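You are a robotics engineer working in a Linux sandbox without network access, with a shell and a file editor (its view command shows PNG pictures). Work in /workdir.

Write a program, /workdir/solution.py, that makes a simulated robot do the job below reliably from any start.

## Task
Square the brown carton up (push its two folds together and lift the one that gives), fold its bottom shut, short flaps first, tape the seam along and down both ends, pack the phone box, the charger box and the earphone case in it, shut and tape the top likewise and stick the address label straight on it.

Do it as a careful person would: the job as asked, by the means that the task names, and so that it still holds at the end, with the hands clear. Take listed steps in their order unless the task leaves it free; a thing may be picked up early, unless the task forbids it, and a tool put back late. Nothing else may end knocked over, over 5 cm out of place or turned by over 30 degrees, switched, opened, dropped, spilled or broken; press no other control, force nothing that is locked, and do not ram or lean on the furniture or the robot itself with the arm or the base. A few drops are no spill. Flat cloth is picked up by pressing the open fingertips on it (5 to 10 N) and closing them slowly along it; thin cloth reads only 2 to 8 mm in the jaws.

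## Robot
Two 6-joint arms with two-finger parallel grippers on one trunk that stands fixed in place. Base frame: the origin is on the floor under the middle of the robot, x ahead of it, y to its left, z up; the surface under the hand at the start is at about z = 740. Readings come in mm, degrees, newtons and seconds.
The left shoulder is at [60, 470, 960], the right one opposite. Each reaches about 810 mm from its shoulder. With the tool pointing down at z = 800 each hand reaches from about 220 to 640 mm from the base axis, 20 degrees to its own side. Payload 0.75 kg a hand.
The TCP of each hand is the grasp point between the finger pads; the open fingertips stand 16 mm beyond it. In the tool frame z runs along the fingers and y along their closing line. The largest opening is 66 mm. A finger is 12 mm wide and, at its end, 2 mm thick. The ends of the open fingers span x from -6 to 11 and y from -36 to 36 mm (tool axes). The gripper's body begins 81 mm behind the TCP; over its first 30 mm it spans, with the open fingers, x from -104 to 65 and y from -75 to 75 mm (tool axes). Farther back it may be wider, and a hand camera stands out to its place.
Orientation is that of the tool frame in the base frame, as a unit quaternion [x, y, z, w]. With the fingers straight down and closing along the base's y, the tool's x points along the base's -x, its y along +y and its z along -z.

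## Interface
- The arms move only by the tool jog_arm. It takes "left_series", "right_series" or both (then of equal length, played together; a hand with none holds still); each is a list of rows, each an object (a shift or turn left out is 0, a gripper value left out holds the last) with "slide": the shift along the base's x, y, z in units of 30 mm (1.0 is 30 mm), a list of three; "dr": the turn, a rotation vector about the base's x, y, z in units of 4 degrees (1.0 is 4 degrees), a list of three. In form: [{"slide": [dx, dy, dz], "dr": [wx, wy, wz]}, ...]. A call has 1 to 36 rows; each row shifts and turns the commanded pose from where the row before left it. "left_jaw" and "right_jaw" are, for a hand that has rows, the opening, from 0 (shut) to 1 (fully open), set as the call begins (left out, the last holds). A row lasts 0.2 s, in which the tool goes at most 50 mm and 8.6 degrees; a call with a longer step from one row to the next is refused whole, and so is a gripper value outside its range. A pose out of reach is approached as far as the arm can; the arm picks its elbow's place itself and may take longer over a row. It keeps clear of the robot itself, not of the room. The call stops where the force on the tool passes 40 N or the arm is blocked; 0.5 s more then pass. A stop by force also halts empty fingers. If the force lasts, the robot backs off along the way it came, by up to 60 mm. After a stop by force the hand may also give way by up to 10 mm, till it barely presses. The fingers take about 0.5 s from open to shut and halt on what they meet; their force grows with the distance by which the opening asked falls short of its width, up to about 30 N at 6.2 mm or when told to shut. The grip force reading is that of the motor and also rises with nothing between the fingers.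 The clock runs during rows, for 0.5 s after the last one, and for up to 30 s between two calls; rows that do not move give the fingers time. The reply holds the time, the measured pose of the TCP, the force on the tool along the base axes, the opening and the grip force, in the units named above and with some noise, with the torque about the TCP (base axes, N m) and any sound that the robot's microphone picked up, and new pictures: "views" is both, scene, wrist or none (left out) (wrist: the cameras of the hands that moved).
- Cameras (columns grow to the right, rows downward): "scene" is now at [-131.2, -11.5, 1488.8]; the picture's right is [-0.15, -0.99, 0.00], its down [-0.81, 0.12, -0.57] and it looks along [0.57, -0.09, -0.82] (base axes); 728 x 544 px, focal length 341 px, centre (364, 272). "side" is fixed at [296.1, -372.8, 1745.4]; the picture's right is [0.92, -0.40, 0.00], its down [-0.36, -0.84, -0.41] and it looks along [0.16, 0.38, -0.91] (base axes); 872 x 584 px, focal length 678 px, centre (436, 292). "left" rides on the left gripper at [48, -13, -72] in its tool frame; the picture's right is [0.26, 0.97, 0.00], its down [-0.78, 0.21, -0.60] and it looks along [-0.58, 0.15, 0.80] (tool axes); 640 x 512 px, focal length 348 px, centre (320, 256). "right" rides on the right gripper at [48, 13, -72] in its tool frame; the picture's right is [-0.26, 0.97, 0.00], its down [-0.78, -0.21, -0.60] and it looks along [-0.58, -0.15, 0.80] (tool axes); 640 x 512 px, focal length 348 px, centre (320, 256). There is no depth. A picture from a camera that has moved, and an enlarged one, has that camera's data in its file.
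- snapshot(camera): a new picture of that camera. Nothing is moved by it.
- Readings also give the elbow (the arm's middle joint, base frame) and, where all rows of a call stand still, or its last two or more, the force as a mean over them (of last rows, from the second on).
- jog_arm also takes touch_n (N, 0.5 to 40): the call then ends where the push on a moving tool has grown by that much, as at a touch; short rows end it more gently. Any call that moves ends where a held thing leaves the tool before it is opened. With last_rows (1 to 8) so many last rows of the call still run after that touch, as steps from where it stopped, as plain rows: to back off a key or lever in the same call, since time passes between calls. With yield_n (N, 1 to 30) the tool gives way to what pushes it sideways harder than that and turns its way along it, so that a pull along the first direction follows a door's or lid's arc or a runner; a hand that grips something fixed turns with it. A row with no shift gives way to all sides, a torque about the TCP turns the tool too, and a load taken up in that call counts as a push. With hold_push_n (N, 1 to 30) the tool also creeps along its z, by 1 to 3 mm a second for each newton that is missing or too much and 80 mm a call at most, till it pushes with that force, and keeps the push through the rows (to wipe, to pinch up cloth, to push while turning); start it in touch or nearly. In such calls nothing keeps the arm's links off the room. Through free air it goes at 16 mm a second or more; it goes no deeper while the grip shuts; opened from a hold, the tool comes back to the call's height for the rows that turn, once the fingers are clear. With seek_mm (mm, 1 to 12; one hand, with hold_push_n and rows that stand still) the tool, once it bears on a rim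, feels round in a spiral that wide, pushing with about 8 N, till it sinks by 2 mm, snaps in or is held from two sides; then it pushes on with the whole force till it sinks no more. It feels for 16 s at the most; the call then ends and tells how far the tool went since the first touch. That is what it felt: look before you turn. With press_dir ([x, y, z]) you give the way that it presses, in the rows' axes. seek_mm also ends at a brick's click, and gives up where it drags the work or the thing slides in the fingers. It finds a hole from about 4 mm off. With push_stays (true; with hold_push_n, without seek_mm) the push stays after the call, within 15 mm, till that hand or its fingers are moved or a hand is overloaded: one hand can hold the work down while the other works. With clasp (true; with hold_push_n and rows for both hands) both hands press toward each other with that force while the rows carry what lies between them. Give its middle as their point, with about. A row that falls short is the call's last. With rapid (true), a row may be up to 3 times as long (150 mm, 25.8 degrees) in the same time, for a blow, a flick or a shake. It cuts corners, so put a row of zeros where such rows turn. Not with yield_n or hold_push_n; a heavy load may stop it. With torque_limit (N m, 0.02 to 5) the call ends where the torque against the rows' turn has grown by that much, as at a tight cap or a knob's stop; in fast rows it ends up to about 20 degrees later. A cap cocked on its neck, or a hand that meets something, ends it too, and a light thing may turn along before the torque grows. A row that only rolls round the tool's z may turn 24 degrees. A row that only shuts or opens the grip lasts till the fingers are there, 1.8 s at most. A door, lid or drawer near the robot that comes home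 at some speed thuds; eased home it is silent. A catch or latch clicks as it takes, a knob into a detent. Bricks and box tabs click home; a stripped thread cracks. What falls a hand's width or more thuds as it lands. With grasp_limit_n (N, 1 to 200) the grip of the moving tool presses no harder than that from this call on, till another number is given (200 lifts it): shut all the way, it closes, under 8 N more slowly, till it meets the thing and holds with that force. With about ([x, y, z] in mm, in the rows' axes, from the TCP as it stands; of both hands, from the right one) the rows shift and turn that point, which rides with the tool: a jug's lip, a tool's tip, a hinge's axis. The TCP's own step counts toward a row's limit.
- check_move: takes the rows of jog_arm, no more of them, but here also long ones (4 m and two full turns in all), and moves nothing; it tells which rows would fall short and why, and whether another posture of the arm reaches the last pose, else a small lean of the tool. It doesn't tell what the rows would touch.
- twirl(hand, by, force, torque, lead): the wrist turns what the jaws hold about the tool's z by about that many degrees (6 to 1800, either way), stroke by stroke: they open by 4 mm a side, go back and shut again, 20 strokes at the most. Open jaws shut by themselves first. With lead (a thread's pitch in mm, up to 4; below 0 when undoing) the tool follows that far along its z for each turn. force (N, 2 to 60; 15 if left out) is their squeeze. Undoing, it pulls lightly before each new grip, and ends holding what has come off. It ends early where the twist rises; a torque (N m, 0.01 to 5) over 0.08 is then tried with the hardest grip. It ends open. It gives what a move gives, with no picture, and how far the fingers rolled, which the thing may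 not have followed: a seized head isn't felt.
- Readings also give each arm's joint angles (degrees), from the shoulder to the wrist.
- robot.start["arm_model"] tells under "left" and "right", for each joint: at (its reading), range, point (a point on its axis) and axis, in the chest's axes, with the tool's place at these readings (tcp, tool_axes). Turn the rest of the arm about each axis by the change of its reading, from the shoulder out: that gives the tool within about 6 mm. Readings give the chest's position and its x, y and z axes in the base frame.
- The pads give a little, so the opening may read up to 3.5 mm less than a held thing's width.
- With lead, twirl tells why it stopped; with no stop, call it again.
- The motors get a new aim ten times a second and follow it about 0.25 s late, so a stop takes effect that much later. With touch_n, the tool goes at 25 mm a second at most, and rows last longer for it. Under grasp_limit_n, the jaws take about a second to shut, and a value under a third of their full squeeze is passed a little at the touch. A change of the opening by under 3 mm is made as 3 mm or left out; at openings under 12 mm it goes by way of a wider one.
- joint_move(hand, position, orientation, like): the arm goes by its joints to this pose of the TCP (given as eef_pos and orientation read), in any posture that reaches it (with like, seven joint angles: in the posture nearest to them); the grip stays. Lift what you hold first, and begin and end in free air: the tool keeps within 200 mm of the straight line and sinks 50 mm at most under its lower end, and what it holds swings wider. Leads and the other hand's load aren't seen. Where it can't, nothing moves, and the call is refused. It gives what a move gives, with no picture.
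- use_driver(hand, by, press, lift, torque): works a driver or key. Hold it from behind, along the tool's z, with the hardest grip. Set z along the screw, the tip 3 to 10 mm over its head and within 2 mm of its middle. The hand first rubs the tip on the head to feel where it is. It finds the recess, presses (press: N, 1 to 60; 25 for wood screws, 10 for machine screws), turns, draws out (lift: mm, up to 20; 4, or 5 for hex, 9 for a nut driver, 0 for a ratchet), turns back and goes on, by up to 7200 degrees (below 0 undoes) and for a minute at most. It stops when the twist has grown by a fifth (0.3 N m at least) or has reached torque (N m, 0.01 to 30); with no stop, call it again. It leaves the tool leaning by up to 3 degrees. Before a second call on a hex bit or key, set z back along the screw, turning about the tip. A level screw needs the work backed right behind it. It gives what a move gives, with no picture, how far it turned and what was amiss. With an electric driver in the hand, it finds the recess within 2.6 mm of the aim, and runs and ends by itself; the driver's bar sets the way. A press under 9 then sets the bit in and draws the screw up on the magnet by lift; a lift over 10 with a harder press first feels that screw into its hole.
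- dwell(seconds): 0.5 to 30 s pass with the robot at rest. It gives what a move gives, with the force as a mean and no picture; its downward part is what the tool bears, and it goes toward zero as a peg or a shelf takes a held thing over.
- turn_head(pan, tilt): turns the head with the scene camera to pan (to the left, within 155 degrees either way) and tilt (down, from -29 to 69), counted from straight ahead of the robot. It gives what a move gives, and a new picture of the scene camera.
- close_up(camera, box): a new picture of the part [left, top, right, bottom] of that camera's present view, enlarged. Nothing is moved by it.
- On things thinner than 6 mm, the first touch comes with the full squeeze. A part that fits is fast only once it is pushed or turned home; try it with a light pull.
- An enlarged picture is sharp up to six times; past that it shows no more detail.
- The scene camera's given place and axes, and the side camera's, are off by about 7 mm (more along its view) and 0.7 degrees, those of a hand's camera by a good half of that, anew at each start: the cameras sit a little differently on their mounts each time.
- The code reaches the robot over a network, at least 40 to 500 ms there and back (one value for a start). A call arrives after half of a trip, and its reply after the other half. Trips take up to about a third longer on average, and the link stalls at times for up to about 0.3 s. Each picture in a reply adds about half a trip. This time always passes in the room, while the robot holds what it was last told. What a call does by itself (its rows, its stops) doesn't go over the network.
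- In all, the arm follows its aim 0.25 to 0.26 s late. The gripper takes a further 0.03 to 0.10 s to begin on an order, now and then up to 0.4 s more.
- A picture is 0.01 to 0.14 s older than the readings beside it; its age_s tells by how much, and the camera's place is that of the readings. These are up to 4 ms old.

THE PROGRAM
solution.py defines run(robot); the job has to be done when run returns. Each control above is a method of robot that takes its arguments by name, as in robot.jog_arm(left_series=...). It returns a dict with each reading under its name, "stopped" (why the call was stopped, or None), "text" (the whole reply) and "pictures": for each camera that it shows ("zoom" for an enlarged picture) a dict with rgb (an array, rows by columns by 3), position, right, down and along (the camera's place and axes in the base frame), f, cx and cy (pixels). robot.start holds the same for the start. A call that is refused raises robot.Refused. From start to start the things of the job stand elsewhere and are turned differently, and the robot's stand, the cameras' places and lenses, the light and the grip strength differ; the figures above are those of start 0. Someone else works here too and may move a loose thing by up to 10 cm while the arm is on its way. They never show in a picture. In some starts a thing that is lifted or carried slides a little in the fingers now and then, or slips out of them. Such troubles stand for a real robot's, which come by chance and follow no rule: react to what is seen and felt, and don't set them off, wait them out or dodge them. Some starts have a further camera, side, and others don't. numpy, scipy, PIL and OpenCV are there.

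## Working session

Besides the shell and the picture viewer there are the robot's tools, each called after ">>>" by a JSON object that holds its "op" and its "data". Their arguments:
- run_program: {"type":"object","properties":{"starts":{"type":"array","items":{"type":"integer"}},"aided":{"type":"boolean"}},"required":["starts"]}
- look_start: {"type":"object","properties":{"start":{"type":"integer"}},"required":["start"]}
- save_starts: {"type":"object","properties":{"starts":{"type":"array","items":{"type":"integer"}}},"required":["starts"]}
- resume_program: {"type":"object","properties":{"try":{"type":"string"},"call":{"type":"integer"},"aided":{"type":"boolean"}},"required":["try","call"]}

Start 0 reads:
time: 0.0
left_eef_pos: [316.4, 158.6, 1057.3]
left_orientation: [0.002, 1.0, 0.005, -0.004]
left_wrist_force: [-0.5, 0.8, -0.4]
left_wrist_torque: [-0.01, 0.01, -0.02]
left_width: 66.0
left_grip_force: 0.1
left_joint angles: [50.6, 9.1, 0.0, 78.9, 0.0, 92.8, 50.3]
left_elbow: [128.0, 387.9, 1247.0]
right_eef_pos: [322.2, -144.1, 1041.3]
right_orientation: [-0.002, 1.0, -0.005, -0.004]
right_wrist_force: [-0.4, -0.1, 0.1]
right_wrist_torque: [-0.03, 0.02, 0.02]
right_width: 66.0
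right_grip_force: 0.0
right_joint angles: [51.2, 12.1, 0.0, 77.8, 0.0, 90.9, 50.9]
right_elbow: [136.1, -376.2, 1241.0]
chest position: [0.2, -0.0, 960.0]
chest axes: [[1.0, 0.0, 0.0], [0.0, 1.0, 0.0], [0.0, 0.0, 1.0]]
head pan, tilt: [-8.6, 55.1]
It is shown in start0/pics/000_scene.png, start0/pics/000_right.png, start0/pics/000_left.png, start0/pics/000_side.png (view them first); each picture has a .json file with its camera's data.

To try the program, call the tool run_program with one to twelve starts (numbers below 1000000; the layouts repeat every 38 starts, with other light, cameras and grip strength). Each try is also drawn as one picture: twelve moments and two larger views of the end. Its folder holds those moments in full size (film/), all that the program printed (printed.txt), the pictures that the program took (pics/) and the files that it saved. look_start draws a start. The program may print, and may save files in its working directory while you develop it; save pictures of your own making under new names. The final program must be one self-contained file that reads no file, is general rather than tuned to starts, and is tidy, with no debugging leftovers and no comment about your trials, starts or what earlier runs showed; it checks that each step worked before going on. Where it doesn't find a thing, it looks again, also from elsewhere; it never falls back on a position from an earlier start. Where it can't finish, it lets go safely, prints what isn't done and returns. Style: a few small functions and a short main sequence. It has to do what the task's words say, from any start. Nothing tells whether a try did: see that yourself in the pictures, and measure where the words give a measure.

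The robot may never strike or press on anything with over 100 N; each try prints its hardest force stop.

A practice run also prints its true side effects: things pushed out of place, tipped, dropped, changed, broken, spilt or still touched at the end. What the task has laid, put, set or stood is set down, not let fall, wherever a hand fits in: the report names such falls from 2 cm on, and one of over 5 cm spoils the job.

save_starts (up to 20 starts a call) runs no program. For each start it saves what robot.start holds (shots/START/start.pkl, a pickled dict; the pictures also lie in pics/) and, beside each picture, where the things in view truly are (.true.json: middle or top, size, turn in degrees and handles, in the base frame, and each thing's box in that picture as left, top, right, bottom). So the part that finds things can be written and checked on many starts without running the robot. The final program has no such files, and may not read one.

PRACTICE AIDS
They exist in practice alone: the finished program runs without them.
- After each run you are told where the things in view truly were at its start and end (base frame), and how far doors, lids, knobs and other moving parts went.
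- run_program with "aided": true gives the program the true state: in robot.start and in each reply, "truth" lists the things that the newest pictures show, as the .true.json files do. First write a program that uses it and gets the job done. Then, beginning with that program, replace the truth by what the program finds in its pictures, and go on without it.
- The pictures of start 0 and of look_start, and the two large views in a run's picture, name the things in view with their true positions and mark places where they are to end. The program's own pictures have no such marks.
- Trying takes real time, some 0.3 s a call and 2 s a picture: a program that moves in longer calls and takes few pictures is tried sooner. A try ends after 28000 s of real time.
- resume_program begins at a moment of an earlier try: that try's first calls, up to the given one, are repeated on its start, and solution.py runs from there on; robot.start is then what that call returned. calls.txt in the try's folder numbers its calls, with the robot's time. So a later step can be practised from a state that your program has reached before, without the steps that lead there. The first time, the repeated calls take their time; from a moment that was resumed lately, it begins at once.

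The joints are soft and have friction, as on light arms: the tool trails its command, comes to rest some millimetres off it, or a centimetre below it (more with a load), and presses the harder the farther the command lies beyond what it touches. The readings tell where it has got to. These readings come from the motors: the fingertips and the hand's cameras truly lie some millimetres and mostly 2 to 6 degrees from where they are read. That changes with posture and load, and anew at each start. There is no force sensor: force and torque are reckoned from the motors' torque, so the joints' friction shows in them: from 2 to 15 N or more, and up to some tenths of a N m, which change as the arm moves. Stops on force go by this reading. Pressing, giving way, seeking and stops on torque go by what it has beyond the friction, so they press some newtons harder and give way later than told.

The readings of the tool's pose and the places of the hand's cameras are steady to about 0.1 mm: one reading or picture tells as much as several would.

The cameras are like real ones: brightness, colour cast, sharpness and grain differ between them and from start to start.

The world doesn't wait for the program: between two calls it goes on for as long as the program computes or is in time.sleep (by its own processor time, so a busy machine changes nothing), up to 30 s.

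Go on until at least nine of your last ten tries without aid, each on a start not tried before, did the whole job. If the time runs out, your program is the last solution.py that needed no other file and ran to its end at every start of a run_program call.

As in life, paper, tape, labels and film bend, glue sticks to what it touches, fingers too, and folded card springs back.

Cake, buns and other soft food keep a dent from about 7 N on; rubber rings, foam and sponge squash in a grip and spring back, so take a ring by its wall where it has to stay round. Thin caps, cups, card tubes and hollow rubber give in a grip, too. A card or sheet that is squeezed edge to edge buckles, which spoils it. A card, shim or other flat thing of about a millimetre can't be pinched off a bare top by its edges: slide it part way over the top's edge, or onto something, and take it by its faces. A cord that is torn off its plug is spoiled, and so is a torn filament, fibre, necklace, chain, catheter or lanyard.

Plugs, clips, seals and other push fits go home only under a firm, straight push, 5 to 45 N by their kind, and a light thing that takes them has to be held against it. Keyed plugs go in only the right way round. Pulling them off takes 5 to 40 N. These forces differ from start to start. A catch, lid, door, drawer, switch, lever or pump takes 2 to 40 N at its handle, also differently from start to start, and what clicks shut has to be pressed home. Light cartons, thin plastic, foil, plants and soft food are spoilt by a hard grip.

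```bash
cd /workdir; ls -laR . | head -50; cat start0/pics/*.json; nproc; free -g; python3 -V
```

```text
.:
total 16
drwxr-xr-x  4 agent agent 4096 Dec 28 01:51 .
drwxr-xr-x 22 root  root  4096 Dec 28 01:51 ..
drwxr-xr-x  2 agent agent 4096 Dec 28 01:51 pics
drwxr-xr-x  3 agent agent 4096 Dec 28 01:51 start0

./pics:
total 8
drwxr-xr-x 2 agent agent 4096 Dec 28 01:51 .
drwxr-xr-x 4 agent agent 4096 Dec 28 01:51 ..

./start0:
total 12
drwxr-xr-x 3 agent agent 4096 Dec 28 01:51 .
drwxr-xr-x 4 agent agent 4096 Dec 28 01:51 ..
drwxr-xr-x 2 agent agent 4096 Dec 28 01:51 pics

./start0/pics:
total 2352
drwxr-xr-x 2 agent agent   4096 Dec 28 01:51 .
drwxr-xr-x 3 agent agent   4096 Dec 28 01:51 ..
-rw-r--r-- 1 agent agent    196 Jan  1  1970 000_left.json
-rw-r--r-- 1 agent agent 510387 Jan  1  1970 000_left.png
-rw-r--r-- 1 agent agent    199 Jan  1  1970 000_right.json
-rw-r--r-- 1 agent agent 508332 Jan  1  1970 000_right.png
-rw-r--r-- 1 agent agent    194 Jan  1  1970 000_scene.json
-rw-r--r-- 1 agent agent 540247 Jan  1  1970 000_scene.png
-rw-r--r-- 1 agent agent    193 Jan  1  1970 000_side.json
-rw-r--r-- 1 agent agent 816670 Jan  1  1970 000_side.png
{"position": [268.8, 145.0, 1129.8], "right": [-0.2516, 0.9677, 0.0133], "down": [0.7824, 0.1953, 0.5914], "along": [0.5697, 0.1592, -0.8063], "f": 348.3, "cx": 320.0, "cy": 256.0, "age_s": 0.044}{"position": [273.6, -129.6, 1113.9], "right": [0.2527, 0.9674, -0.0126], "down": [0.7826, -0.1968, 0.5906], "along": [0.5689, -0.1591, -0.8069], "f": 348.3, "cx": 320.0, "cy": 256.0, "age_s": 0.013}{"position": [-131.2, -11.5, 1488.8], "right": [-0.15, -0.9887, 0.0], "down": [-0.8109, 0.123, -0.5721], "along": [0.5657, -0.0858, -0.8202], "f": 341.4, "cx": 364.0, "cy": 272.0, "age_s": 0.02}{"position": [296.1, -372.8, 1745.4], "right":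 [0.918, -0.3966, 0.0], "down": [-0.361, -0.8357, -0.4139], "along": [0.1642, 0.38, -0.9103], "f": 677.6, "cx": 436.0, "cy": 292.0, "age_s": 0.017}2
               total        used        free      shared  buff/cache   available
Mem:               3           0           3           0           0           3
Swap:              0           0           0
Python 3.13.15
```

View /workdir/start0/pics/000_scene.png

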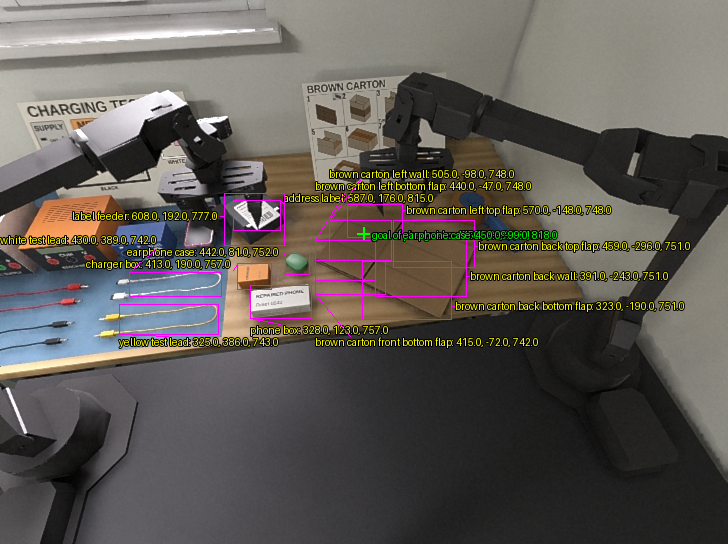

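View /workdir/start0/pics/000_side.png

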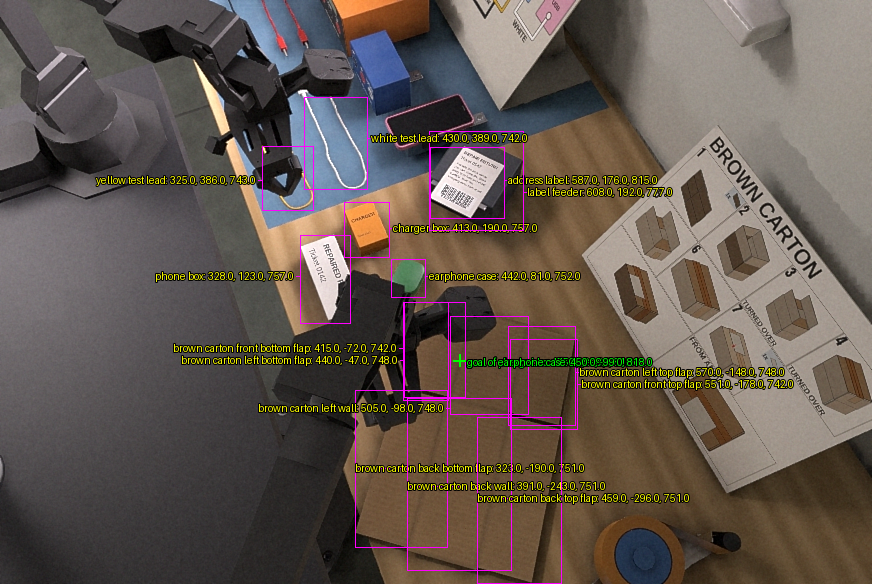

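View /workdir/start0/pics/000_left.png

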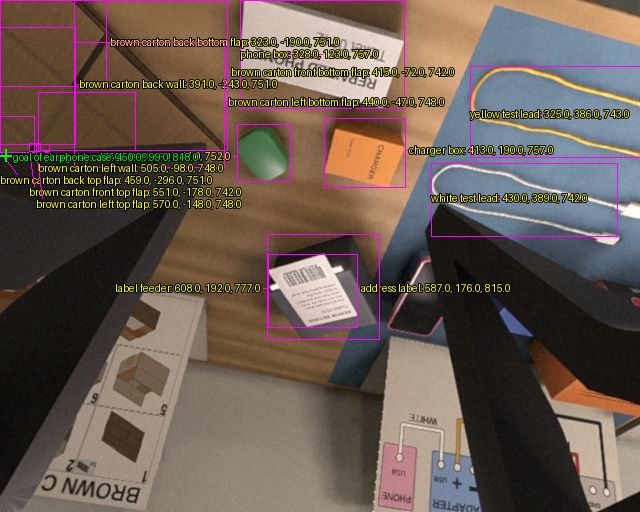

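View /workdir/start0/pics/000_right.png

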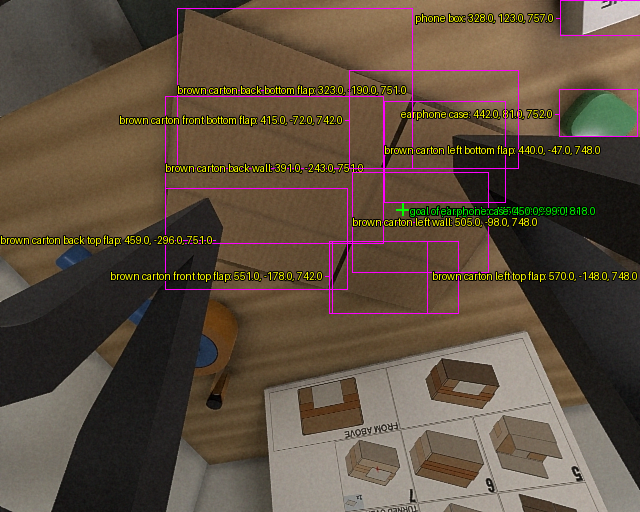

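>>> {"op": "save_starts", "data": {"starts": [0,1,2,3,4,5,6,7,8,9,10,11,12,13,14,15,16,17,18,19]}}

```text
shots/0: start.pkl, pics/000_scene.true.json, pics/000_right.true.json, pics/000_left.true.json, pics/000_side.true.json
shots/1: start.pkl, pics/000_scene.true.json, pics/000_right.true.json, pics/000_left.true.json, pics/000_side.true.json
shots/2: start.pkl, pics/000_scene.true.json, pics/000_right.true.json, pics/000_left.true.json, pics/000_side.true.json
shots/3: start.pkl, pics/000_scene.true.json, pics/000_right.true.json, pics/000_left.true.json, pics/000_side.true.json
shots/4: start.pkl, pics/000_scene.true.json, pics/000_right.true.json, pics/000_left.true.json, pics/000_side.true.json
shots/5: start.pkl, pics/000_scene.true.json, pics/000_right.true.json, pics/000_left.true.json, pics/000_side.true.json
shots/6: start.pkl, pics/000_scene.true.json, pics/000_right.true.json, pics/000_left.true.json, pics/000_side.true.json
shots/7: start.pkl, pics/000_scene.true.json, pics/000_right.true.json, pics/000_left.true.json, pics/000_side.true.json
shots/8: start.pkl, pics/000_scene.true.json, pics/000_right.true.json, pics/000_left.true.json, pics/000_side.true.json
shots/9: start.pkl, pics/000_scene.true.json, pics/000_right.true.json, pics/000_left.true.json, pics/000_side.true.json
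shots/10: start.pkl, pics/000_scene.true.json, pics/000_right.true.json, pics/000_left.true.json, pics/000_side.true.json
shots/11: start.pkl, pics/000_scene.true.json, pics/000_right.true.json, pics/000_left.true.json, pics/000_side.true.json
shots/12: start.pkl, pics/000_scene.true.json, pics/000_right.true.json, pics/000_left.true.json, pics/000_side.true.json
shots/13: start.pkl, pics/000_scene.true.json, pics/000_right.true.json, pics/000_left.true.json, pics/000_side.true.json
shots/14: start.pkl, pics/000_scene.true.json, pics/000_right.true.json, pics/000_left.true.json, pics/000_side.true.json
shots/15: start.pkl, pics/000_scene.true.json, pics/000_right.true.json, pics/000_left.true.json, pics/000_side.true.json
shots/16: start.pkl, pics/000_scene.true.json, pics/000_right.true.json, pics/000_left.true.json, pics/000_side.true.json
shots/17: start.pkl, pics/000_scene.true.json, pics/000_right.true.json, pics/000_left.true.json, pics/000_side.true.json
shots/18: start.pkl, pics/000_scene.true.json, pics/000_right.true.json, pics/000_left.true.json, pics/000_side.true.json
shots/19: start.pkl, pics/000_scene.true.json, pics/000_right.true.json, pics/000_left.true.json, pics/000_side.true.json
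```

>>> {"op": "look_start", "data": {"start": 1}}

```text
time: 0.0
left_eef_pos: [332.2, 117.7, 1017.9]
left_orientation: [0.002, 1.0, 0.007, -0.006]
left_wrist_force: [-0.9, 0.6, -0.8]
left_wrist_torque: [-0.04, 0.02, 0.01]
left_width: 66.0
left_grip_force: 0.0
left_joint angles: [52.3, 17.9, 0.0, 73.9, 0.1, 89.2, 52.0]
left_elbow: [151.2, 352.0, 1227.2]
right_eef_pos: [316.1, -154.9, 1043.5]
right_orientation: [-0.003, 1.0, -0.005, -0.006]
right_wrist_force: [0.2, 0.5, 0.3]
right_wrist_torque: [-0.02, -0.01, 0.03]
right_width: 66.0
right_grip_force: 0.1
right_joint angles: [50.8, 9.8, 0.0, 80.6, 0.2, 90.6, 50.5]
right_elbow: [129.0, -384.9, 1246.1]
chest position: [0.1, 0.1, 959.9]
chest axes: [[1.0, 0.0, 0.0], [0.0, 1.0, 0.0], [0.0, 0.0, 1.0]]
head pan, tilt: [0.9, 58.6]
pictures: runs/002_start1/pics/000_scene.png, runs/002_start1/pics/000_right.png, runs/002_start1/pics/000_left.png, runs/002_start1/pics/000_side.png
```

```bash
cd /workdir; ls shots/0/pics; cat shots/0/pics/000_scene.true.json; echo; python3 -c "
import pickle
d=pickle.load(open('shots/0/start.pkl','rb'))
for k,v in d.items():
    if k=='pictures':
        for c,p in v.items(): print(c,{a:(b if a!='rgb' else b.shape) for a,b in p.items()})
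    else: print(k,v)
"
```

```text
000_left.json
000_left.png
000_left.true.json
000_right.json
000_right.png
000_right.true.json
000_scene.json
000_scene.png
000_scene.true.json
000_side.json
000_side.png
000_side.true.json
{"time_s": 0.0, "things": [{"name": "phone box", "centre": [328.0, 123.0, 757.0], "size": [140.0, 58.0, 34.0], "yaw": -90.0, "tilt": 0, "foot_top_z": [740.0, 774.0], "box": [250, 285, 311, 318]}, {"name": "brown carton inside", "top": [450.0, -99.0, 818.0], "size": [208.0, 138.0], "yaw": -128.0}, {"name": "charger box", "centre": [413.0, 190.0, 757.0], "size": [50.0, 75.0, 34.0], "yaw": -1.0, "tilt": 0, "foot_top_z": [740.0, 774.0], "box": [237, 263, 271, 289]}, {"name": "earphone case", "centre": [442.0, 81.0, 752.0], "size": [46.0, 58.0, 24.0], "yaw": -47.0, "tilt": 0, "foot_top_z": [740.0, 764.0], "box": [285, 253, 309, 274]}, {"name": "address label", "centre": [587.0, 176.0, 815.0], "size": [76.0, 114.0, 0.0], "yaw": -54.0, "tilt": 0, "foot_top_z": [814.0, 816.0], "box": [233, 200, 280, 230]}, {"name": "brown carton back bottom flap", "centre": [323.0, -190.0, 751.0], "handles": [[278.0, -200.0, 751.0]], "moves": "turns", "axis": [-0.62, -0.79, 0.0], "pivot": [353.0, -214.0, 751.0], "now": 0.0, "shut_open": [90.0, 0.0], "box": [362, 261, 451, 319]}, {"name": "brown carton back wall", "centre": [391.0, -243.0, 751.0], "moves": "turns", "axis": [-0.79, 0.62, 0.0], "pivot": [323.0, -330.0, 749.0], "now": 178.0, "shut_open": [90.0, 0.0], "box": [375, 237, 466, 296]}, {"name": "brown carton front bottom flap", "centre": [415.0, -72.0, 742.0], "handles": [[414.0, -26.0, 742.0]], "moves": "turns", "axis": [0.62, 0.79, 0.0], "pivot": [445.0, -96.0, 742.0], "now": 0.0, "shut_open": [90.0, 0.0], "box": [315, 260, 385, 294]}, {"name": "brown carton left bottom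 flap", "centre": [440.0, -47.0, 748.0], "handles": [[402.0, -47.0, 749.0]], "moves": "turns", "axis": [-0.62, -0.79, 0.03], "pivot": [470.0, -70.0, 748.0], "now": 0.0, "shut_open": [90.0, 0.0], "box": [315, 240, 375, 280]}, {"name": "brown carton left wall", "centre": [505.0, -98.0, 748.0], "moves": "turns", "axis": [-0.79, 0.62, 0.0], "pivot": [459.0, -157.0, 749.0], "now": 2.0, "shut_open": [90.0, 0.0], "box": [329, 220, 391, 260]}, {"name": "brown carton back top flap", "centre": [459.0, -296.0, 751.0], "handles": [[482.0, -315.0, 751.0]], "moves": "turns", "axis": [0.62, 0.79, 0.0], "pivot": [429.0, -273.0, 751.0], "now": 0.0, "shut_open": [90.0, 0.0], "box": [393, 220, 474, 267]}, {"name": "brown carton front top flap", "centre": [551.0, -178.0, 742.0], "handles": [[575.0, -197.0, 742.0]], "moves": "turns", "axis": [-0.62, -0.79, 0.0], "pivot": [521.0, -155.0, 742.0], "now": 0.0, "shut_open": [90.0, 0.0]}, {"name": "brown carton left top flap", "centre": [570.0, -148.0, 748.0], "handles": [[593.0, -167.0, 748.0]], "moves": "turns", "axis": [0.62, 0.79, -0.03], "pivot": [540.0, -125.0, 748.0], "now": 0.0, "shut_open": [90.0, 0.0], "box": [347, 204, 402, 237]}, {"name": "yellow test lead", "centre": [325.0, 386.0, 743.0], "corners": [[303.0, 502.0, 746.0], [308.0, 290.0, 742.0], [344.0, 288.0, 742.0], [347.0, 502.0, 746.0]], "top_z": 746.0, "box": [119, 304, 218, 334]}, {"name": "label feeder", "centre": [608.0, 192.0, 777.0], "size": [120.0, 118.0, 75.0], "yaw": -54.0, "tilt": 0, "foot_top_z": [740.0, 815.0], "box": [224, 193, 284, 245]}, {"name": "white test lead", "centre": [430.0, 389.0, 742.0], "corners": [[408.0, 506.0, 744.0], [410.0, 292.0, 742.0], [443.0, 289.0, 742.0], [452.0, 508.0, 744.0]], "top_z": 744.0, "box": [129, 272, 221, 296]}]}
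stopped None
text time: 0.0
left_eef_pos: [316.4, 158.6, 1057.3]
left_orientation: [0.002, 1.0, 0.005, -0.004]
left_wrist_force: [-0.5, 0.8, -0.4]
left_wrist_torque: [-0.01, 0.01, -0.02]
left_width: 66.0
left_grip_force: 0.1
left_joint angles: [50.6, 9.1, 0.0, 78.9, 0.0, 92.8, 50.3]
left_elbow: [128.0, 387.9, 1247.0]
right_eef_pos: [322.2, -144.1, 1041.3]
right_orientation: [-0.002, 1.0, -0.005, -0.004]
right_wrist_force: [-0.4, -0.1, 0.1]
right_wrist_torque: [-0.03, 0.02, 0.02]
right_width: 66.0
right_grip_force: 0.0
right_joint angles: [51.2, 12.1, 0.0, 77.8, 0.0, 90.9, 50.9]
right_elbow: [136.1, -376.2, 1241.0]
chest position: [0.2, -0.0, 960.0]
chest axes: [[1.0, 0.0, 0.0], [0.0, 1.0, 0.0], [0.0, 0.0, 1.0]]
head pan, tilt: [-8.6, 55.1]
time 0.0
left_eef_pos [316.4, 158.6, 1057.3]
left_orientation [0.002, 1.0, 0.005, -0.004]
left_wrist_force [-0.5, 0.8, -0.4]
left_wrist_torque [-0.01, 0.01, -0.02]
left_width 66.0
left_grip_force 0.1
left_joint angles [50.6, 9.1, 0.0, 78.9, 0.0, 92.8, 50.3]
left_elbow [128.0, 387.9, 1247.0]
right_eef_pos [322.2, -144.1, 1041.3]
right_orientation [-0.002, 1.0, -0.005, -0.004]
right_wrist_force [-0.4, -0.1, 0.1]
right_wrist_torque [-0.03, 0.02, 0.02]
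right_width 66.0
right_grip_force 0.0
right_joint angles [51.2, 12.1, 0.0, 77.8, 0.0, 90.9, 50.9]
right_elbow [136.1, -376.2, 1241.0]
chest position [0.2, -0.0, 960.0]
chest axes [[1.0, 0.0, 0.0], [0.0, 1.0, 0.0], [0.0, 0.0, 1.0]]
head pan, tilt [-8.6, 55.1]
scene {'position': array([-131.2,  -11.5, 1488.8]), 'right': array([-0.15  , -0.9887,  0.    ]), 'down': array([-0.8109,  0.123 , -0.5721]), 'along': array([ 0.5657, -0.0858, -0.8202]), 'f': 341.4, 'cx': 364.0, 'cy': 272.0, 'age_s': 0.02, 'rgb': (544, 728, 3)}
right {'position': array([ 273.6, -129.6, 1113.9]), 'right': array([ 0.2527,  0.9674, -0.0126]), 'down': array([ 0.7826, -0.1968,  0.5906]), 'along': array([ 0.5689, -0.1591, -0.8069]), 'f': 348.3, 'cx': 320.0, 'cy': 256.0, 'age_s': 0.013, 'rgb': (512, 640, 3)}
left {'position': array([ 268.8,  145. , 1129.8]), 'right': array([-0.2516,  0.9677,  0.0133]), 'down': array([0.7824, 0.1953, 0.5914]), 'along': array([ 0.5697,  0.1592, -0.8063]), 'f': 348.3, 'cx': 320.0, 'cy': 256.0, 'age_s': 0.044, 'rgb': (512, 640, 3)}
side {'position': array([ 296.1, -372.8, 1745.4]), 'right': array([ 0.918 , -0.3966,  0.    ]), 'down': array([-0.361 , -0.8357, -0.4139]), 'along': array([ 0.1642,  0.38  , -0.9103]), 'f': 677.6, 'cx': 436.0, 'cy': 292.0, 'age_s': 0.017, 'rgb': (584, 872, 3)}
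arm_model {'left': {'at': [50.56, 9.11, 0.0, 78.91, 0.01, 92.76, 50.31], 'range': [[-175.0, 175.0], [-104.0, 70.0], [0.0, 0.0], [2.0, 178.0], [-175.0, 175.0], [-105.0, 126.0], [-175.0, 175.0]], 'point': [[60.0, 470.0, -48.0], [60.0, 470.0, 0.0], [60.0, 470.0, 0.0], [127.5, 387.9, 286.8], [254.5, 233.5, 293.7], [318.0, 156.4, 297.1], [317.1, 157.4, 192.4]], 'axis': [[0.0, 0.0, -1.0], [0.7723, 0.6353, 0.0], [0.0, 0.0, 0.0], [0.7723, 0.6353, 0.0], [-0.6349, 0.7718, -0.0345], [0.7723, 0.6353, -0.0002], [0.0089, -0.0104, 0.9999]], 'slides': [False, False, False, False, False, False, False], 'tcp': [316.3, 158.4, 97.4], 'tool_axes': [[-1.0, 0.0036, 0.0081], [0.0037, 0.9999, 0.0103], [-0.0081, 0.0104, -0.9999]]}, 'right': {'at': [51.19, 12.11, 0.0, 77.82, 0.04, 90.92, 50.89], 'range': [[-175.0, 175.0], [-104.0, 70.0], [0.0, 0.0], [2.0, 178.0], [-175.0, 175.0], [-105.0, 126.0], [-175.0, 175.0]], 'point': [[60.0, -470.0, -48.0], [60.0, -470.0, 0.0], [60.0, -470.0, 0.0], [136.0, -375.6, 280.8], [261.3, -219.7, 281.0], [324.0, -141.8, 281.1], [322.9, -143.0, 176.4]], 'axis': [[0.0, 0.0, 1.0], [-0.7792, 0.6268, 0.0], [0.0, 0.0, 0.0], [-0.7792, 0.6268, 0.0], [0.6268, 0.7792, 0.0011], [-0.7792, 0.6268, 0.0007], [-0.0099, -0.0112, -0.9999]], 'slides': [False, False, False, False, False, False, False], 'tcp': [322.1, -144.1, 81.4], 'tool_axes': [[-0.9999, -0.0044, 0.0092], [-0.0045, 0.9999, -0.0112], [-0.0092, -0.0112, -0.9999]]}}
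```

>>> {"op": "save_starts", "data": {"starts": [20,21,22,23,24,25,26,27,28,29,30,31,32,33,34,35,36,37]}}

```text
shots/20: start.pkl, pics/000_scene.true.json, pics/000_right.true.json, pics/000_left.true.json, pics/000_side.true.json
shots/21: start.pkl, pics/000_scene.true.json, pics/000_right.true.json, pics/000_left.true.json, pics/000_side.true.json
shots/22: start.pkl, pics/000_scene.true.json, pics/000_right.true.json, pics/000_left.true.json, pics/000_side.true.json
shots/23: start.pkl, pics/000_scene.true.json, pics/000_right.true.json, pics/000_left.true.json, pics/000_side.true.json
shots/24: start.pkl, pics/000_scene.true.json, pics/000_right.true.json, pics/000_left.true.json, pics/000_side.true.json
shots/25: start.pkl, pics/000_scene.true.json, pics/000_right.true.json, pics/000_left.true.json, pics/000_side.true.json
shots/26: start.pkl, pics/000_scene.true.json, pics/000_right.true.json, pics/000_left.true.json, pics/000_side.true.json
shots/27: start.pkl, pics/000_scene.true.json, pics/000_right.true.json, pics/000_left.true.json, pics/000_side.true.json
shots/28: start.pkl, pics/000_scene.true.json, pics/000_right.true.json, pics/000_left.true.json, pics/000_side.true.json
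shots/29: start.pkl, pics/000_scene.true.json, pics/000_right.true.json, pics/000_left.true.json, pics/000_side.true.json
shots/30: start.pkl, pics/000_scene.true.json, pics/000_right.true.json, pics/000_left.true.json, pics/000_side.true.json
shots/31: start.pkl, pics/000_scene.true.json, pics/000_right.true.json, pics/000_left.true.json, pics/000_side.true.json
shots/32: start.pkl, pics/000_scene.true.json, pics/000_right.true.json, pics/000_left.true.json, pics/000_side.true.json
shots/33: start.pkl, pics/000_scene.true.json, pics/000_right.true.json, pics/000_left.true.json, pics/000_side.true.json
shots/34: start.pkl, pics/000_scene.true.json, pics/000_right.true.json, pics/000_left.true.json, pics/000_side.true.json
shots/35: start.pkl, pics/000_scene.true.json, pics/000_right.true.json, pics/000_left.true.json, pics/000_side.true.json
shots/36: start.pkl, pics/000_scene.true.json, pics/000_right.true.json, pics/000_left.true.json, pics/000_side.true.json
shots/37: start.pkl, pics/000_scene.true.json, pics/000_right.true.json, pics/000_left.true.json, pics/000_side.true.json
```

```bash
cd /workdir; mkdir -p tmp; cat > mont.py <<'E'
import sys
from PIL import Image, ImageDraw
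def mont(files,out,cols=3,scale=1.0,crop=None,labels=None):
    ims=[Image.open(f).convert('RGB') for f in files]
    if crop: ims=[i.crop(crop) for i in ims]
    w=int(max(i.width for i in ims)*scale);h=int(max(i.height for i in ims)*scale)
    rows=(len(ims)+cols-1)//cols
    M=Image.new('RGB',(w*cols,h*rows))
    for k,i in enumerate(ims):
        i=i.resize((int(i.width*scale),int(i.height*scale)),Image.LANCZOS)
        d=ImageDraw.Draw(i); t=labels[k] if labels else '/'.join(files[k].split('/')[-3:])
        d.rectangle([0,0,6*len(t)+4,12],fill=(0,0,0)); d.text((2,0),t,fill=(255,255,0))
        M.paste(i,((k%cols)*w,(k//cols)*h))
    M.save(out)
if __name__=='__main__':
    out=sys.argv[1];cols=int(sys.argv[2]);scale=float(sys.argv[3])
    mont(sys.argv[4:],out,cols,scale)
E
python3 -c "
from mont import mont
mont([f'shots/{i}/pics/000_side.png' for i in range(6)],'tmp/a.png',2,0.9)
mont([f'shots/{i}/pics/000_scene.png' for i in range(12)],'tmp/b.png',3,0.8)
"; ls shots/*/pics/000_side.png | wc -l
```

```text
38
```

View /workdir/tmp/a.png

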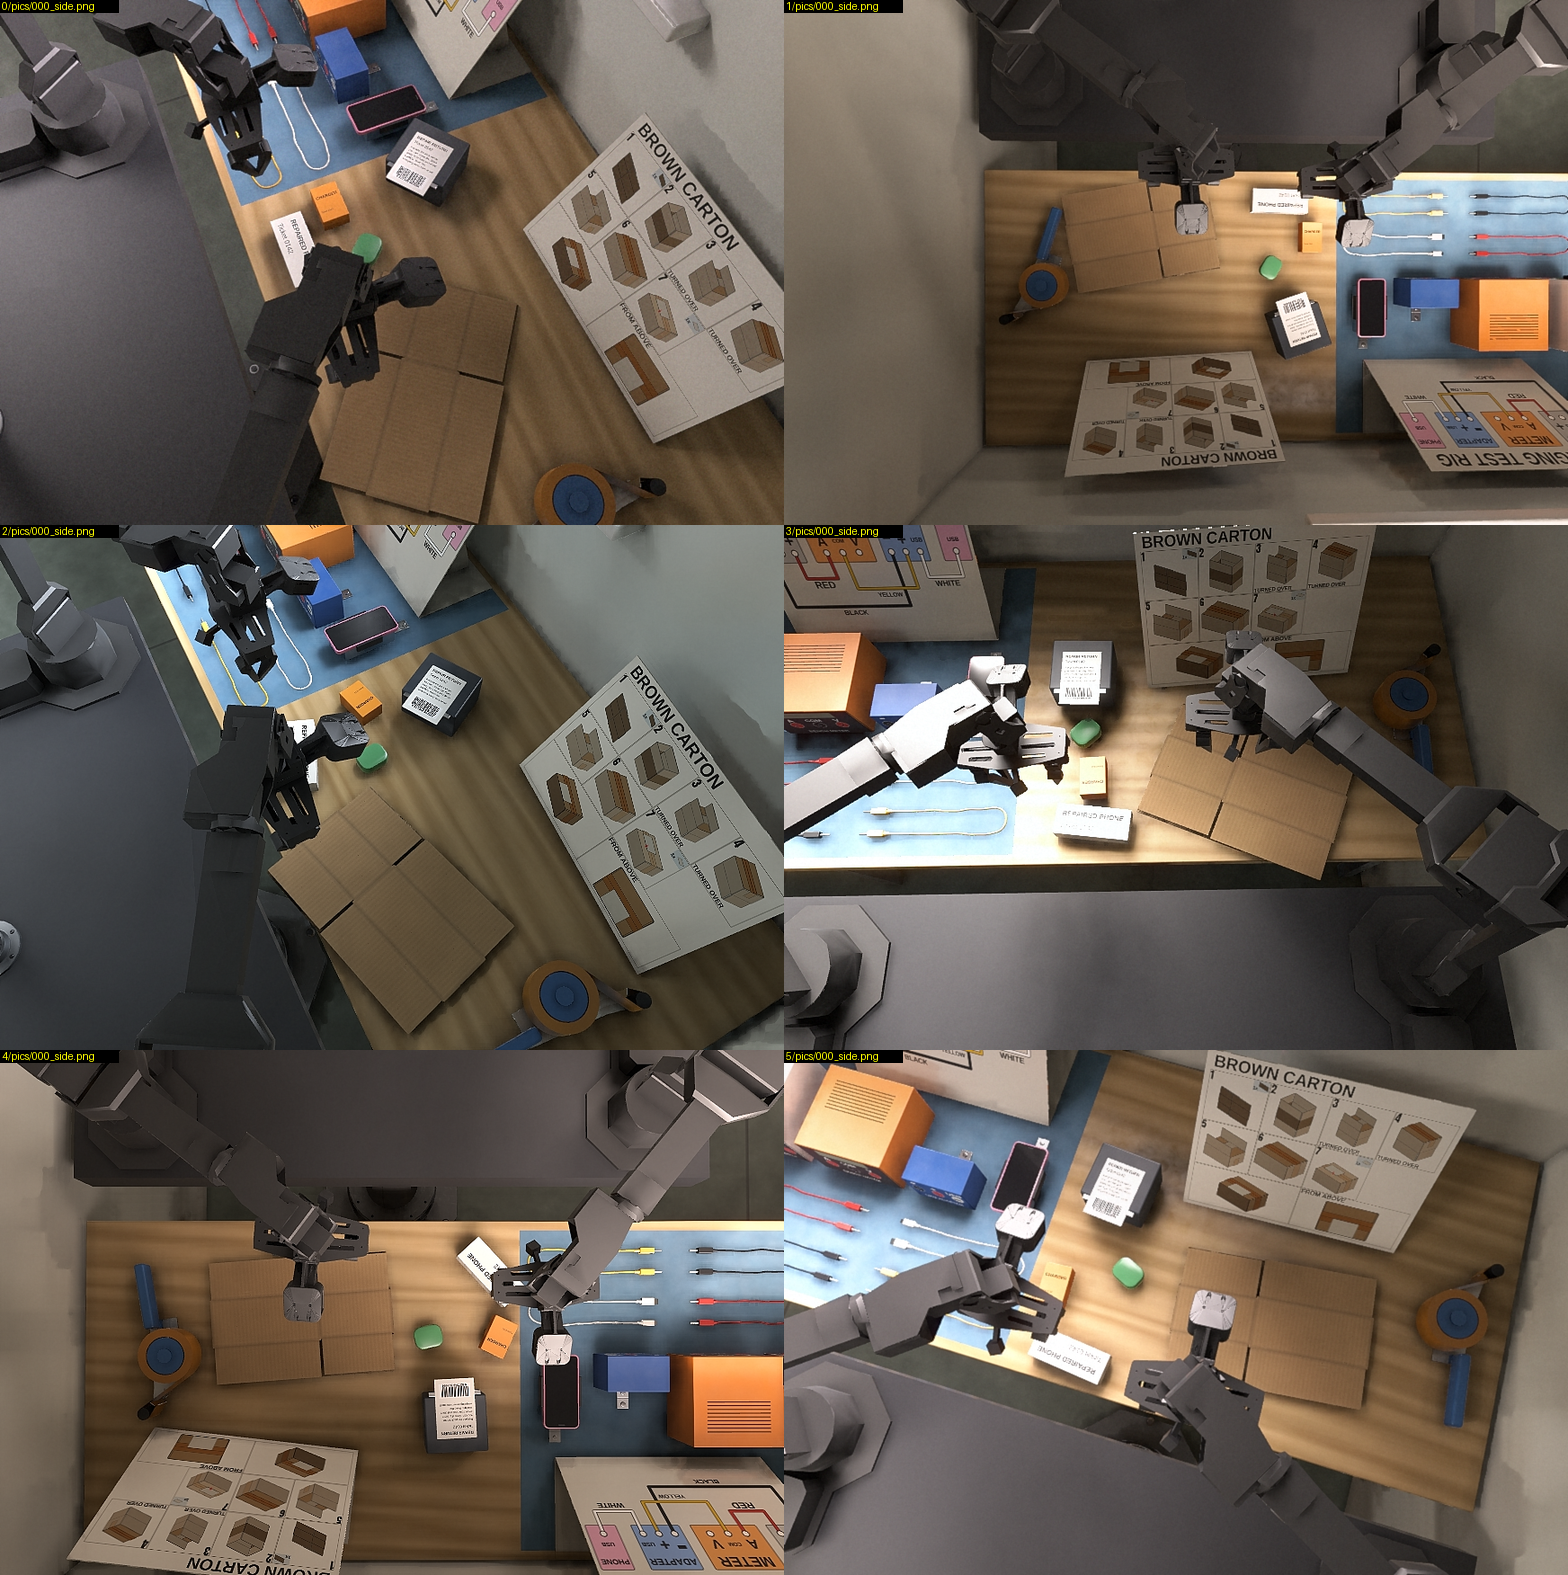

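View /workdir/tmp/b.png

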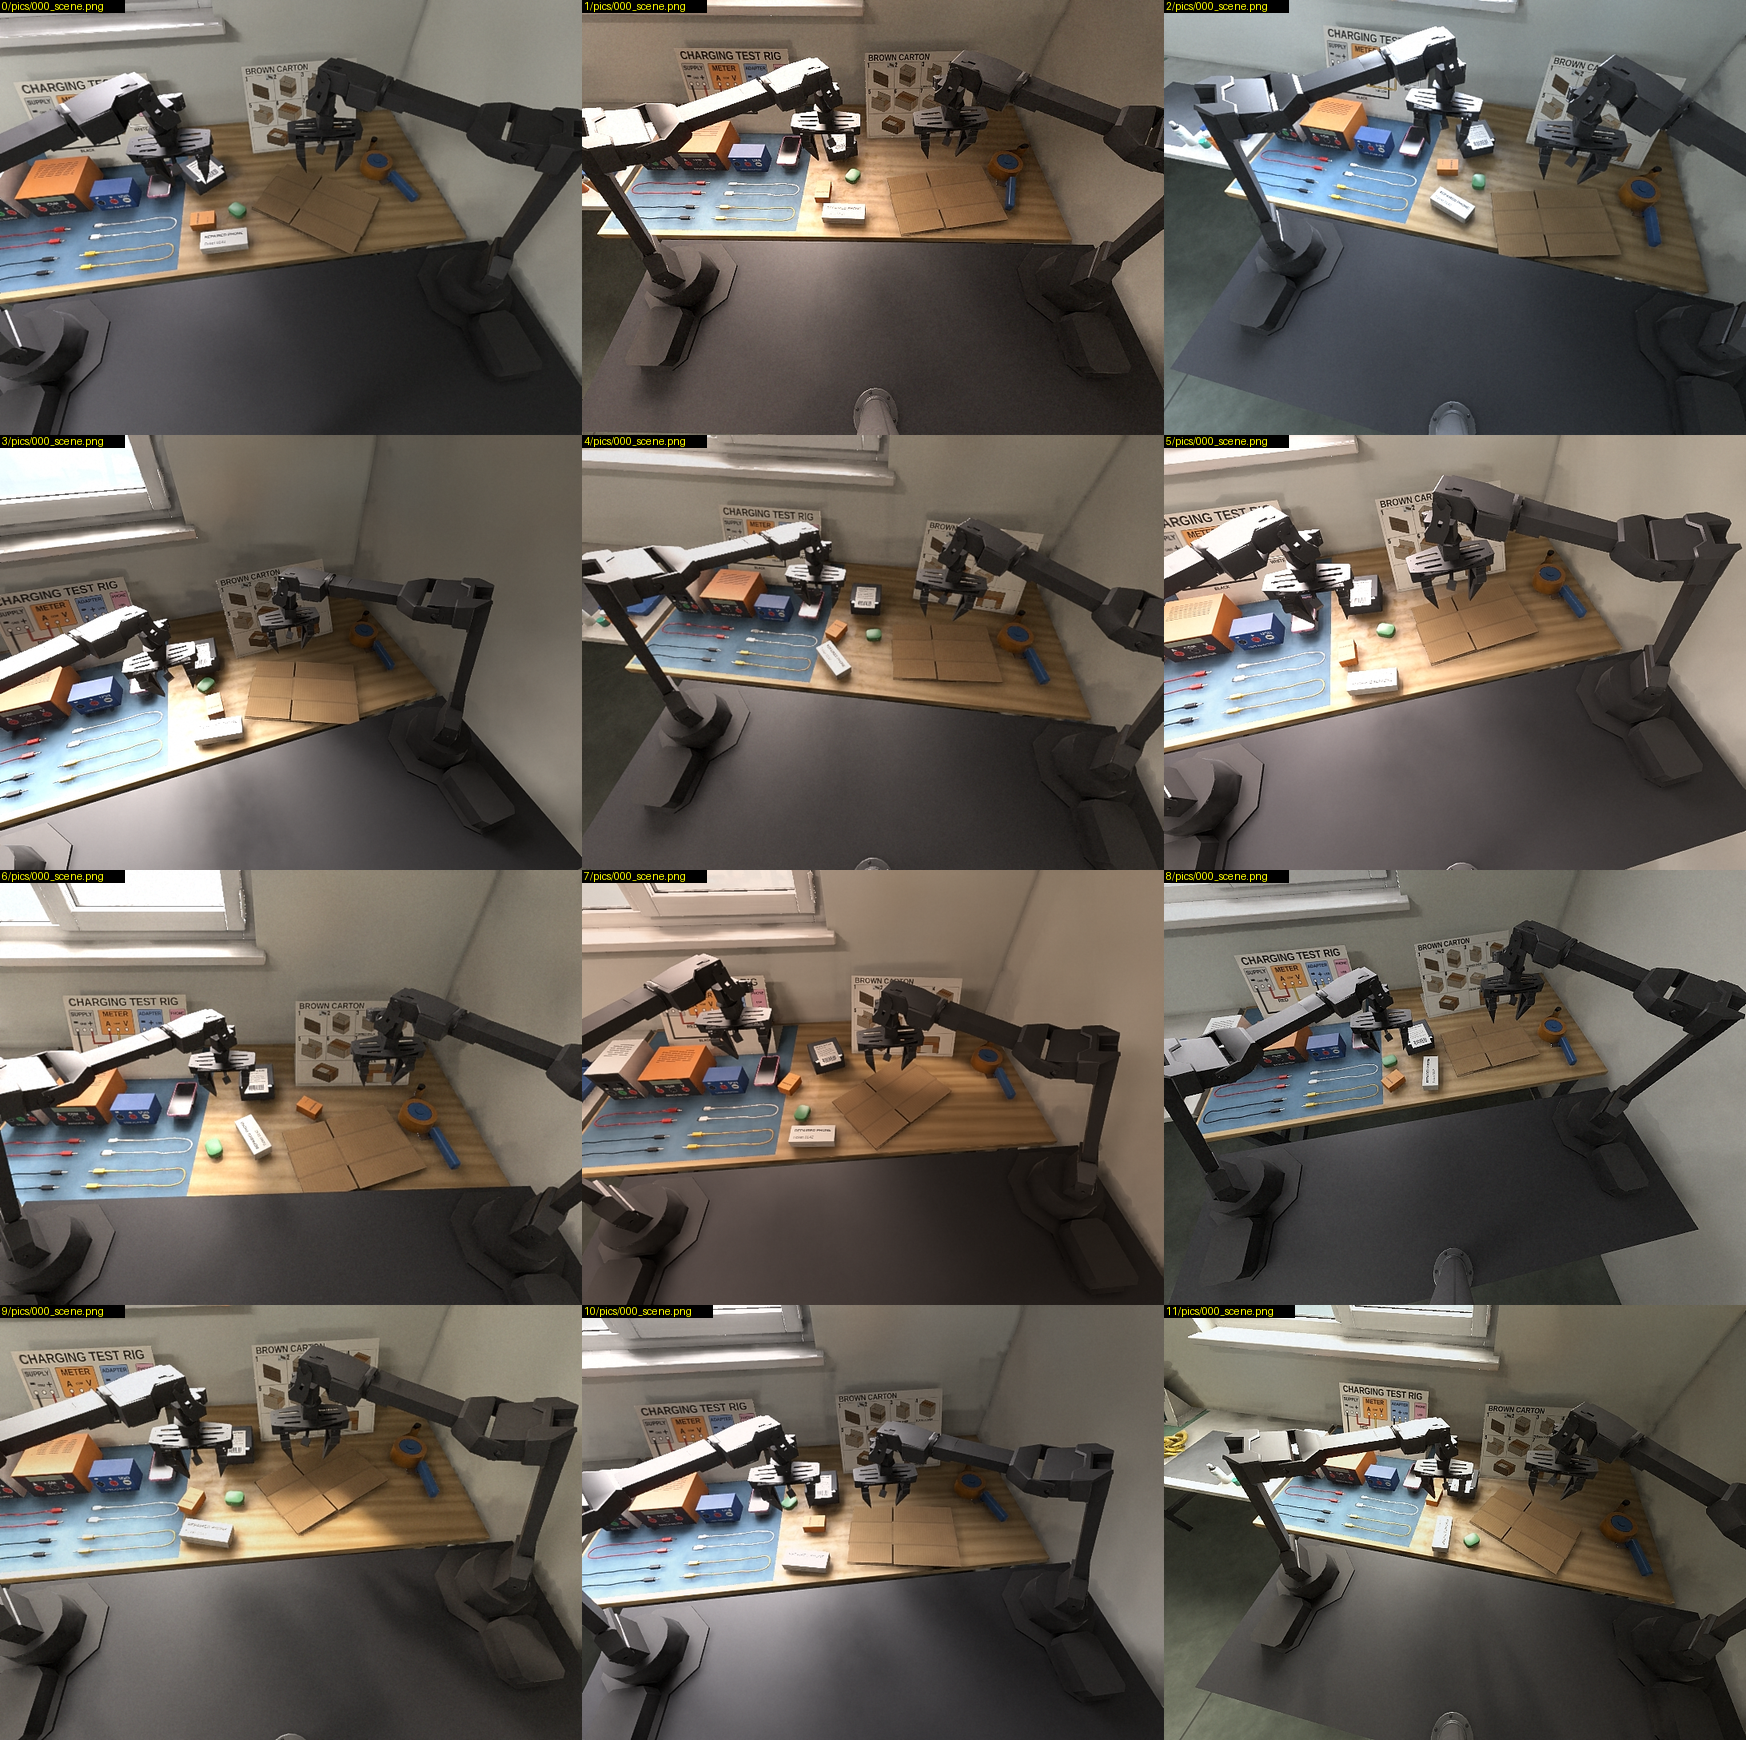

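```bash
cd /workdir; cat > tab.py <<'E'
import json,glob,pickle,numpy as np
names=set()
for s in range(38):
    T={}
    for f in glob.glob(f'shots/{s}/pics/*.true.json'):
        for t in json.load(open(f))['things']: T[t['name']]=t
    names|=set(T)
    def g(n):
        t=T.get(n)
        if not t: return '   -   '
        c=t.get('centre',t.get('top'))
        return f"{c[0]:.0f},{c[1]:.0f},{c[2]:.0f}/{t.get('yaw',0):.0f}" 
    print(s,'ctn',g('brown carton inside'),T['brown carton inside']['size'],'ph',g('phone box'),'ch',g('charger box'),'ear',g('earphone case'),'lab',g('address label'),'gun',g('tape gun'))
print(names)
E
python3 tab.py
```

```text
0 ctn 450,-99,818/-128 [208.0, 138.0] ph 328,123,757/-90 ch 413,190,757/-1 ear 442,81,752/-47 lab 587,176,815/-54 gun    -   
1 ctn 344,-172,818/-80 [208.0, 138.0] ph 320,109,757/-91 ch 411,189,757/90 ear 487,89,752/59 lab 611,140,815/-71 gun    -   
2 ctn 312,-129,818/-75 [208.0, 138.0] ph 354,132,757/-112 ch 511,186,757/-168 ear 473,65,752/96 lab 629,101,815/-61 gun    -   
3 ctn 375,-149,818/-112 [208.0, 138.0] ph 313,61,757/-97 ch 404,64,757/92 ear 502,84,752/42 lab 591,87,815/-91 gun    -   
4 ctn 393,-113,818/-86 [208.0, 138.0] ph 349,200,757/-137 ch 480,216,757/-115 ear 480,74,752/12 lab 616,122,815/-87 gun    -   
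5 ctn 411,-134,818/-84 [208.0, 138.0] ph 297,137,757/84 ch 415,207,757/-87 ear 478,84,752/155 lab 604,146,815/-95 gun    -   
6 ctn 288,-143,818/-74 [208.0, 138.0] ph 396,95,757/29 ch 507,-89,757/143 ear 361,210,752/-65 lab 585,89,815/-86 gun    -   
7 ctn 378,-88,818/-54 [208.0, 138.0] ph 307,148,757/-93 ch 534,250,757/63 ear 401,192,752/71 lab 629,109,815/-72 gun    -   
8 ctn 470,-223,818/-83 [208.0, 138.0] ph 405,-26,757/-9 ch 395,120,757/35 ear 499,131,752/18 lab 558,1,815/-78 gun    -   
9 ctn 421,-127,818/-61 [208.0, 138.0] ph 322,185,757/-105 ch 441,238,757/64 ear 444,109,752/170 lab 625,103,815/-91 gun    -   
10 ctn 356,-86,818/-99 [208.0, 138.0] ph 310,160,757/-102 ch 456,138,757/-4 ear 571,236,752/51 lab 583,108,815/-89 gun    -   
11 ctn 442,-66,818/-117 [208.0, 138.0] ph 334,153,757/-175 ch 506,230,757/85 ear 329,42,752/42 lab 561,123,815/-90 gun    -   
12 ctn 388,-95,818/-90 [208.0, 138.0] ph 304,194,757/-86 ch 416,84,757/-28 ear 504,57,752/77 lab 585,130,815/-90 gun    -   
13 ctn 356,-160,818/-106 [208.0, 138.0] ph 314,112,757/102 ch 349,233,757/100 ear 421,101,752/-113 lab 561,189,815/-114 gun    -   
14 ctn 331,-142,818/-83 [208.0, 138.0] ph 355,123,757/60 ch 478,106,757/65 ear 563,-36,752/102 lab 610,115,815/-83 gun    -   
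15 ctn 460,-73,818/-155 [208.0, 138.0] ph 309,155,757/-82 ch 494,137,757/31 ear 297,31,752/95 lab 590,89,815/-87 gun    -   
16 ctn 375,-146,818/-73 [208.0, 138.0] ph 319,158,757/-105 ch 437,48,757/81 ear 429,203,752/58 lab 593,107,815/-76 gun    -   
17 ctn 325,-179,818/-97 [208.0, 138.0] ph 331,81,757/-64 ch 450,104,757/-49 ear 599,138,752/57 lab 556,3,815/-100 gun    -   
18 ctn 391,-73,818/-114 [208.0, 138.0] ph 358,149,757/-73 ch 477,194,757/89 ear 486,112,752/58 lab 625,133,815/-60 gun    -   
19 ctn 428,-67,818/-89 [208.0, 138.0] ph 420,130,757/-88 ch 480,246,757/89 ear 592,250,752/88 lab 685,130,815/-90 gun    -   
20 ctn 423,-98,818/-91 [208.0, 138.0] ph 372,145,757/-94 ch 516,136,757/-115 ear 520,56,752/-98 lab 635,80,815/-90 gun    -   
21 ctn 383,-109,818/-73 [208.0, 138.0] ph 320,119,757/-92 ch 418,133,757/-36 ear 635,-77,752/155 lab 608,164,815/-89 gun    -   
22 ctn 388,-195,818/-90 [208.0, 138.0] ph 374,99,757/-13 ch 511,106,757/5 ear 399,-17,752/113 lab 585,30,815/-90 gun    -   
23 ctn 403,-115,818/-102 [208.0, 138.0] ph 318,188,757/-82 ch 427,219,757/-160 ear 611,219,752/-71 lab 522,107,815/-100 gun    -   
24 ctn 437,-93,818/-111 [208.0, 138.0] ph 345,115,757/-62 ch 489,249,757/-88 ear 462,75,752/-79 lab 562,104,815/-94 gun    -   
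25 ctn 388,-145,818/-90 [208.0, 138.0] ph 320,80,757/-88 ch 396,152,757/4 ear 604,-40,752/-114 lab 585,80,815/-90 gun    -   
26 ctn 494,-158,818/-92 [208.0, 138.0] ph 431,181,757/171 ch 591,196,757/13 ear 507,46,752/131 lab 635,80,815/-90 gun    -   
27 ctn 378,-92,818/-94 [208.0, 138.0] ph 290,133,757/-88 ch 406,201,757/-83 ear 425,100,752/153 lab 523,217,815/-94 gun    -   
28 ctn 312,-144,818/-77 [208.0, 138.0] ph 362,214,757/176 ch 518,89,757/166 ear 521,-24,752/-119 lab 617,109,815/-72 gun    -   
29 ctn 438,-145,818/-90 [208.0, 138.0] ph 358,114,757/-59 ch 485,169,757/49 ear 539,31,752/-30 lab 635,80,815/-90 gun    -   
30 ctn 388,-145,818/-90 [208.0, 138.0] ph 320,80,757/-88 ch 402,164,757/-168 ear 484,23,752/-91 lab 585,80,815/-90 gun    -   
31 ctn 402,-102,818/-107 [208.0, 138.0] ph 328,184,757/-99 ch 446,189,757/3 ear 453,81,752/61 lab 632,129,815/-61 gun    -   
32 ctn 400,-107,818/-67 [208.0, 138.0] ph 300,102,757/-94 ch 387,175,757/-155 ear 493,224,752/-84 lab 582,89,815/-94 gun    -   
33 ctn 330,-105,818/-78 [208.0, 138.0] ph 314,154,757/-84 ch 450,189,757/-95 ear 429,107,752/-154 lab 561,208,815/-115 gun    -   
34 ctn 388,-195,818/-90 [208.0, 138.0] ph 320,30,757/-88 ch 433,0,757/-85 ear 607,-78,752/124 lab 585,30,815/-90 gun    -   
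35 ctn 469,-196,818/-70 [208.0, 138.0] ph 354,110,757/-106 ch 555,18,757/-12 ear 452,-16,752/-83 lab 653,78,815/-72 gun    -   
36 ctn 414,-105,818/-103 [208.0, 138.0] ph 310,105,757/-91 ch 466,160,757/110 ear 405,70,752/170 lab 604,99,815/-119 gun    -   
37 ctn 385,-288,818/7 [208.0, 138.0] ph 378,0,757/-73 ch 358,125,757/-104 ear 489,41,752/-140 lab 620,63,815/-99 gun    -   
{'blue tape gun', 'white test lead', 'brown carton back wall', 'label feeder', 'bench supply', 'brown carton inside', 'dust brush', 'address label', 'brown carton', 'brown carton left bottom flap', 'brown carton back top flap', 'brown carton back bottom flap', 'yellow test lead', 'brown carton left top flap', 'charger box', 'white usb plug', 'brown carton front bottom flap', 'earphone case', 'brown carton left wall', 'phone box', 'brown carton front top flap'}
```

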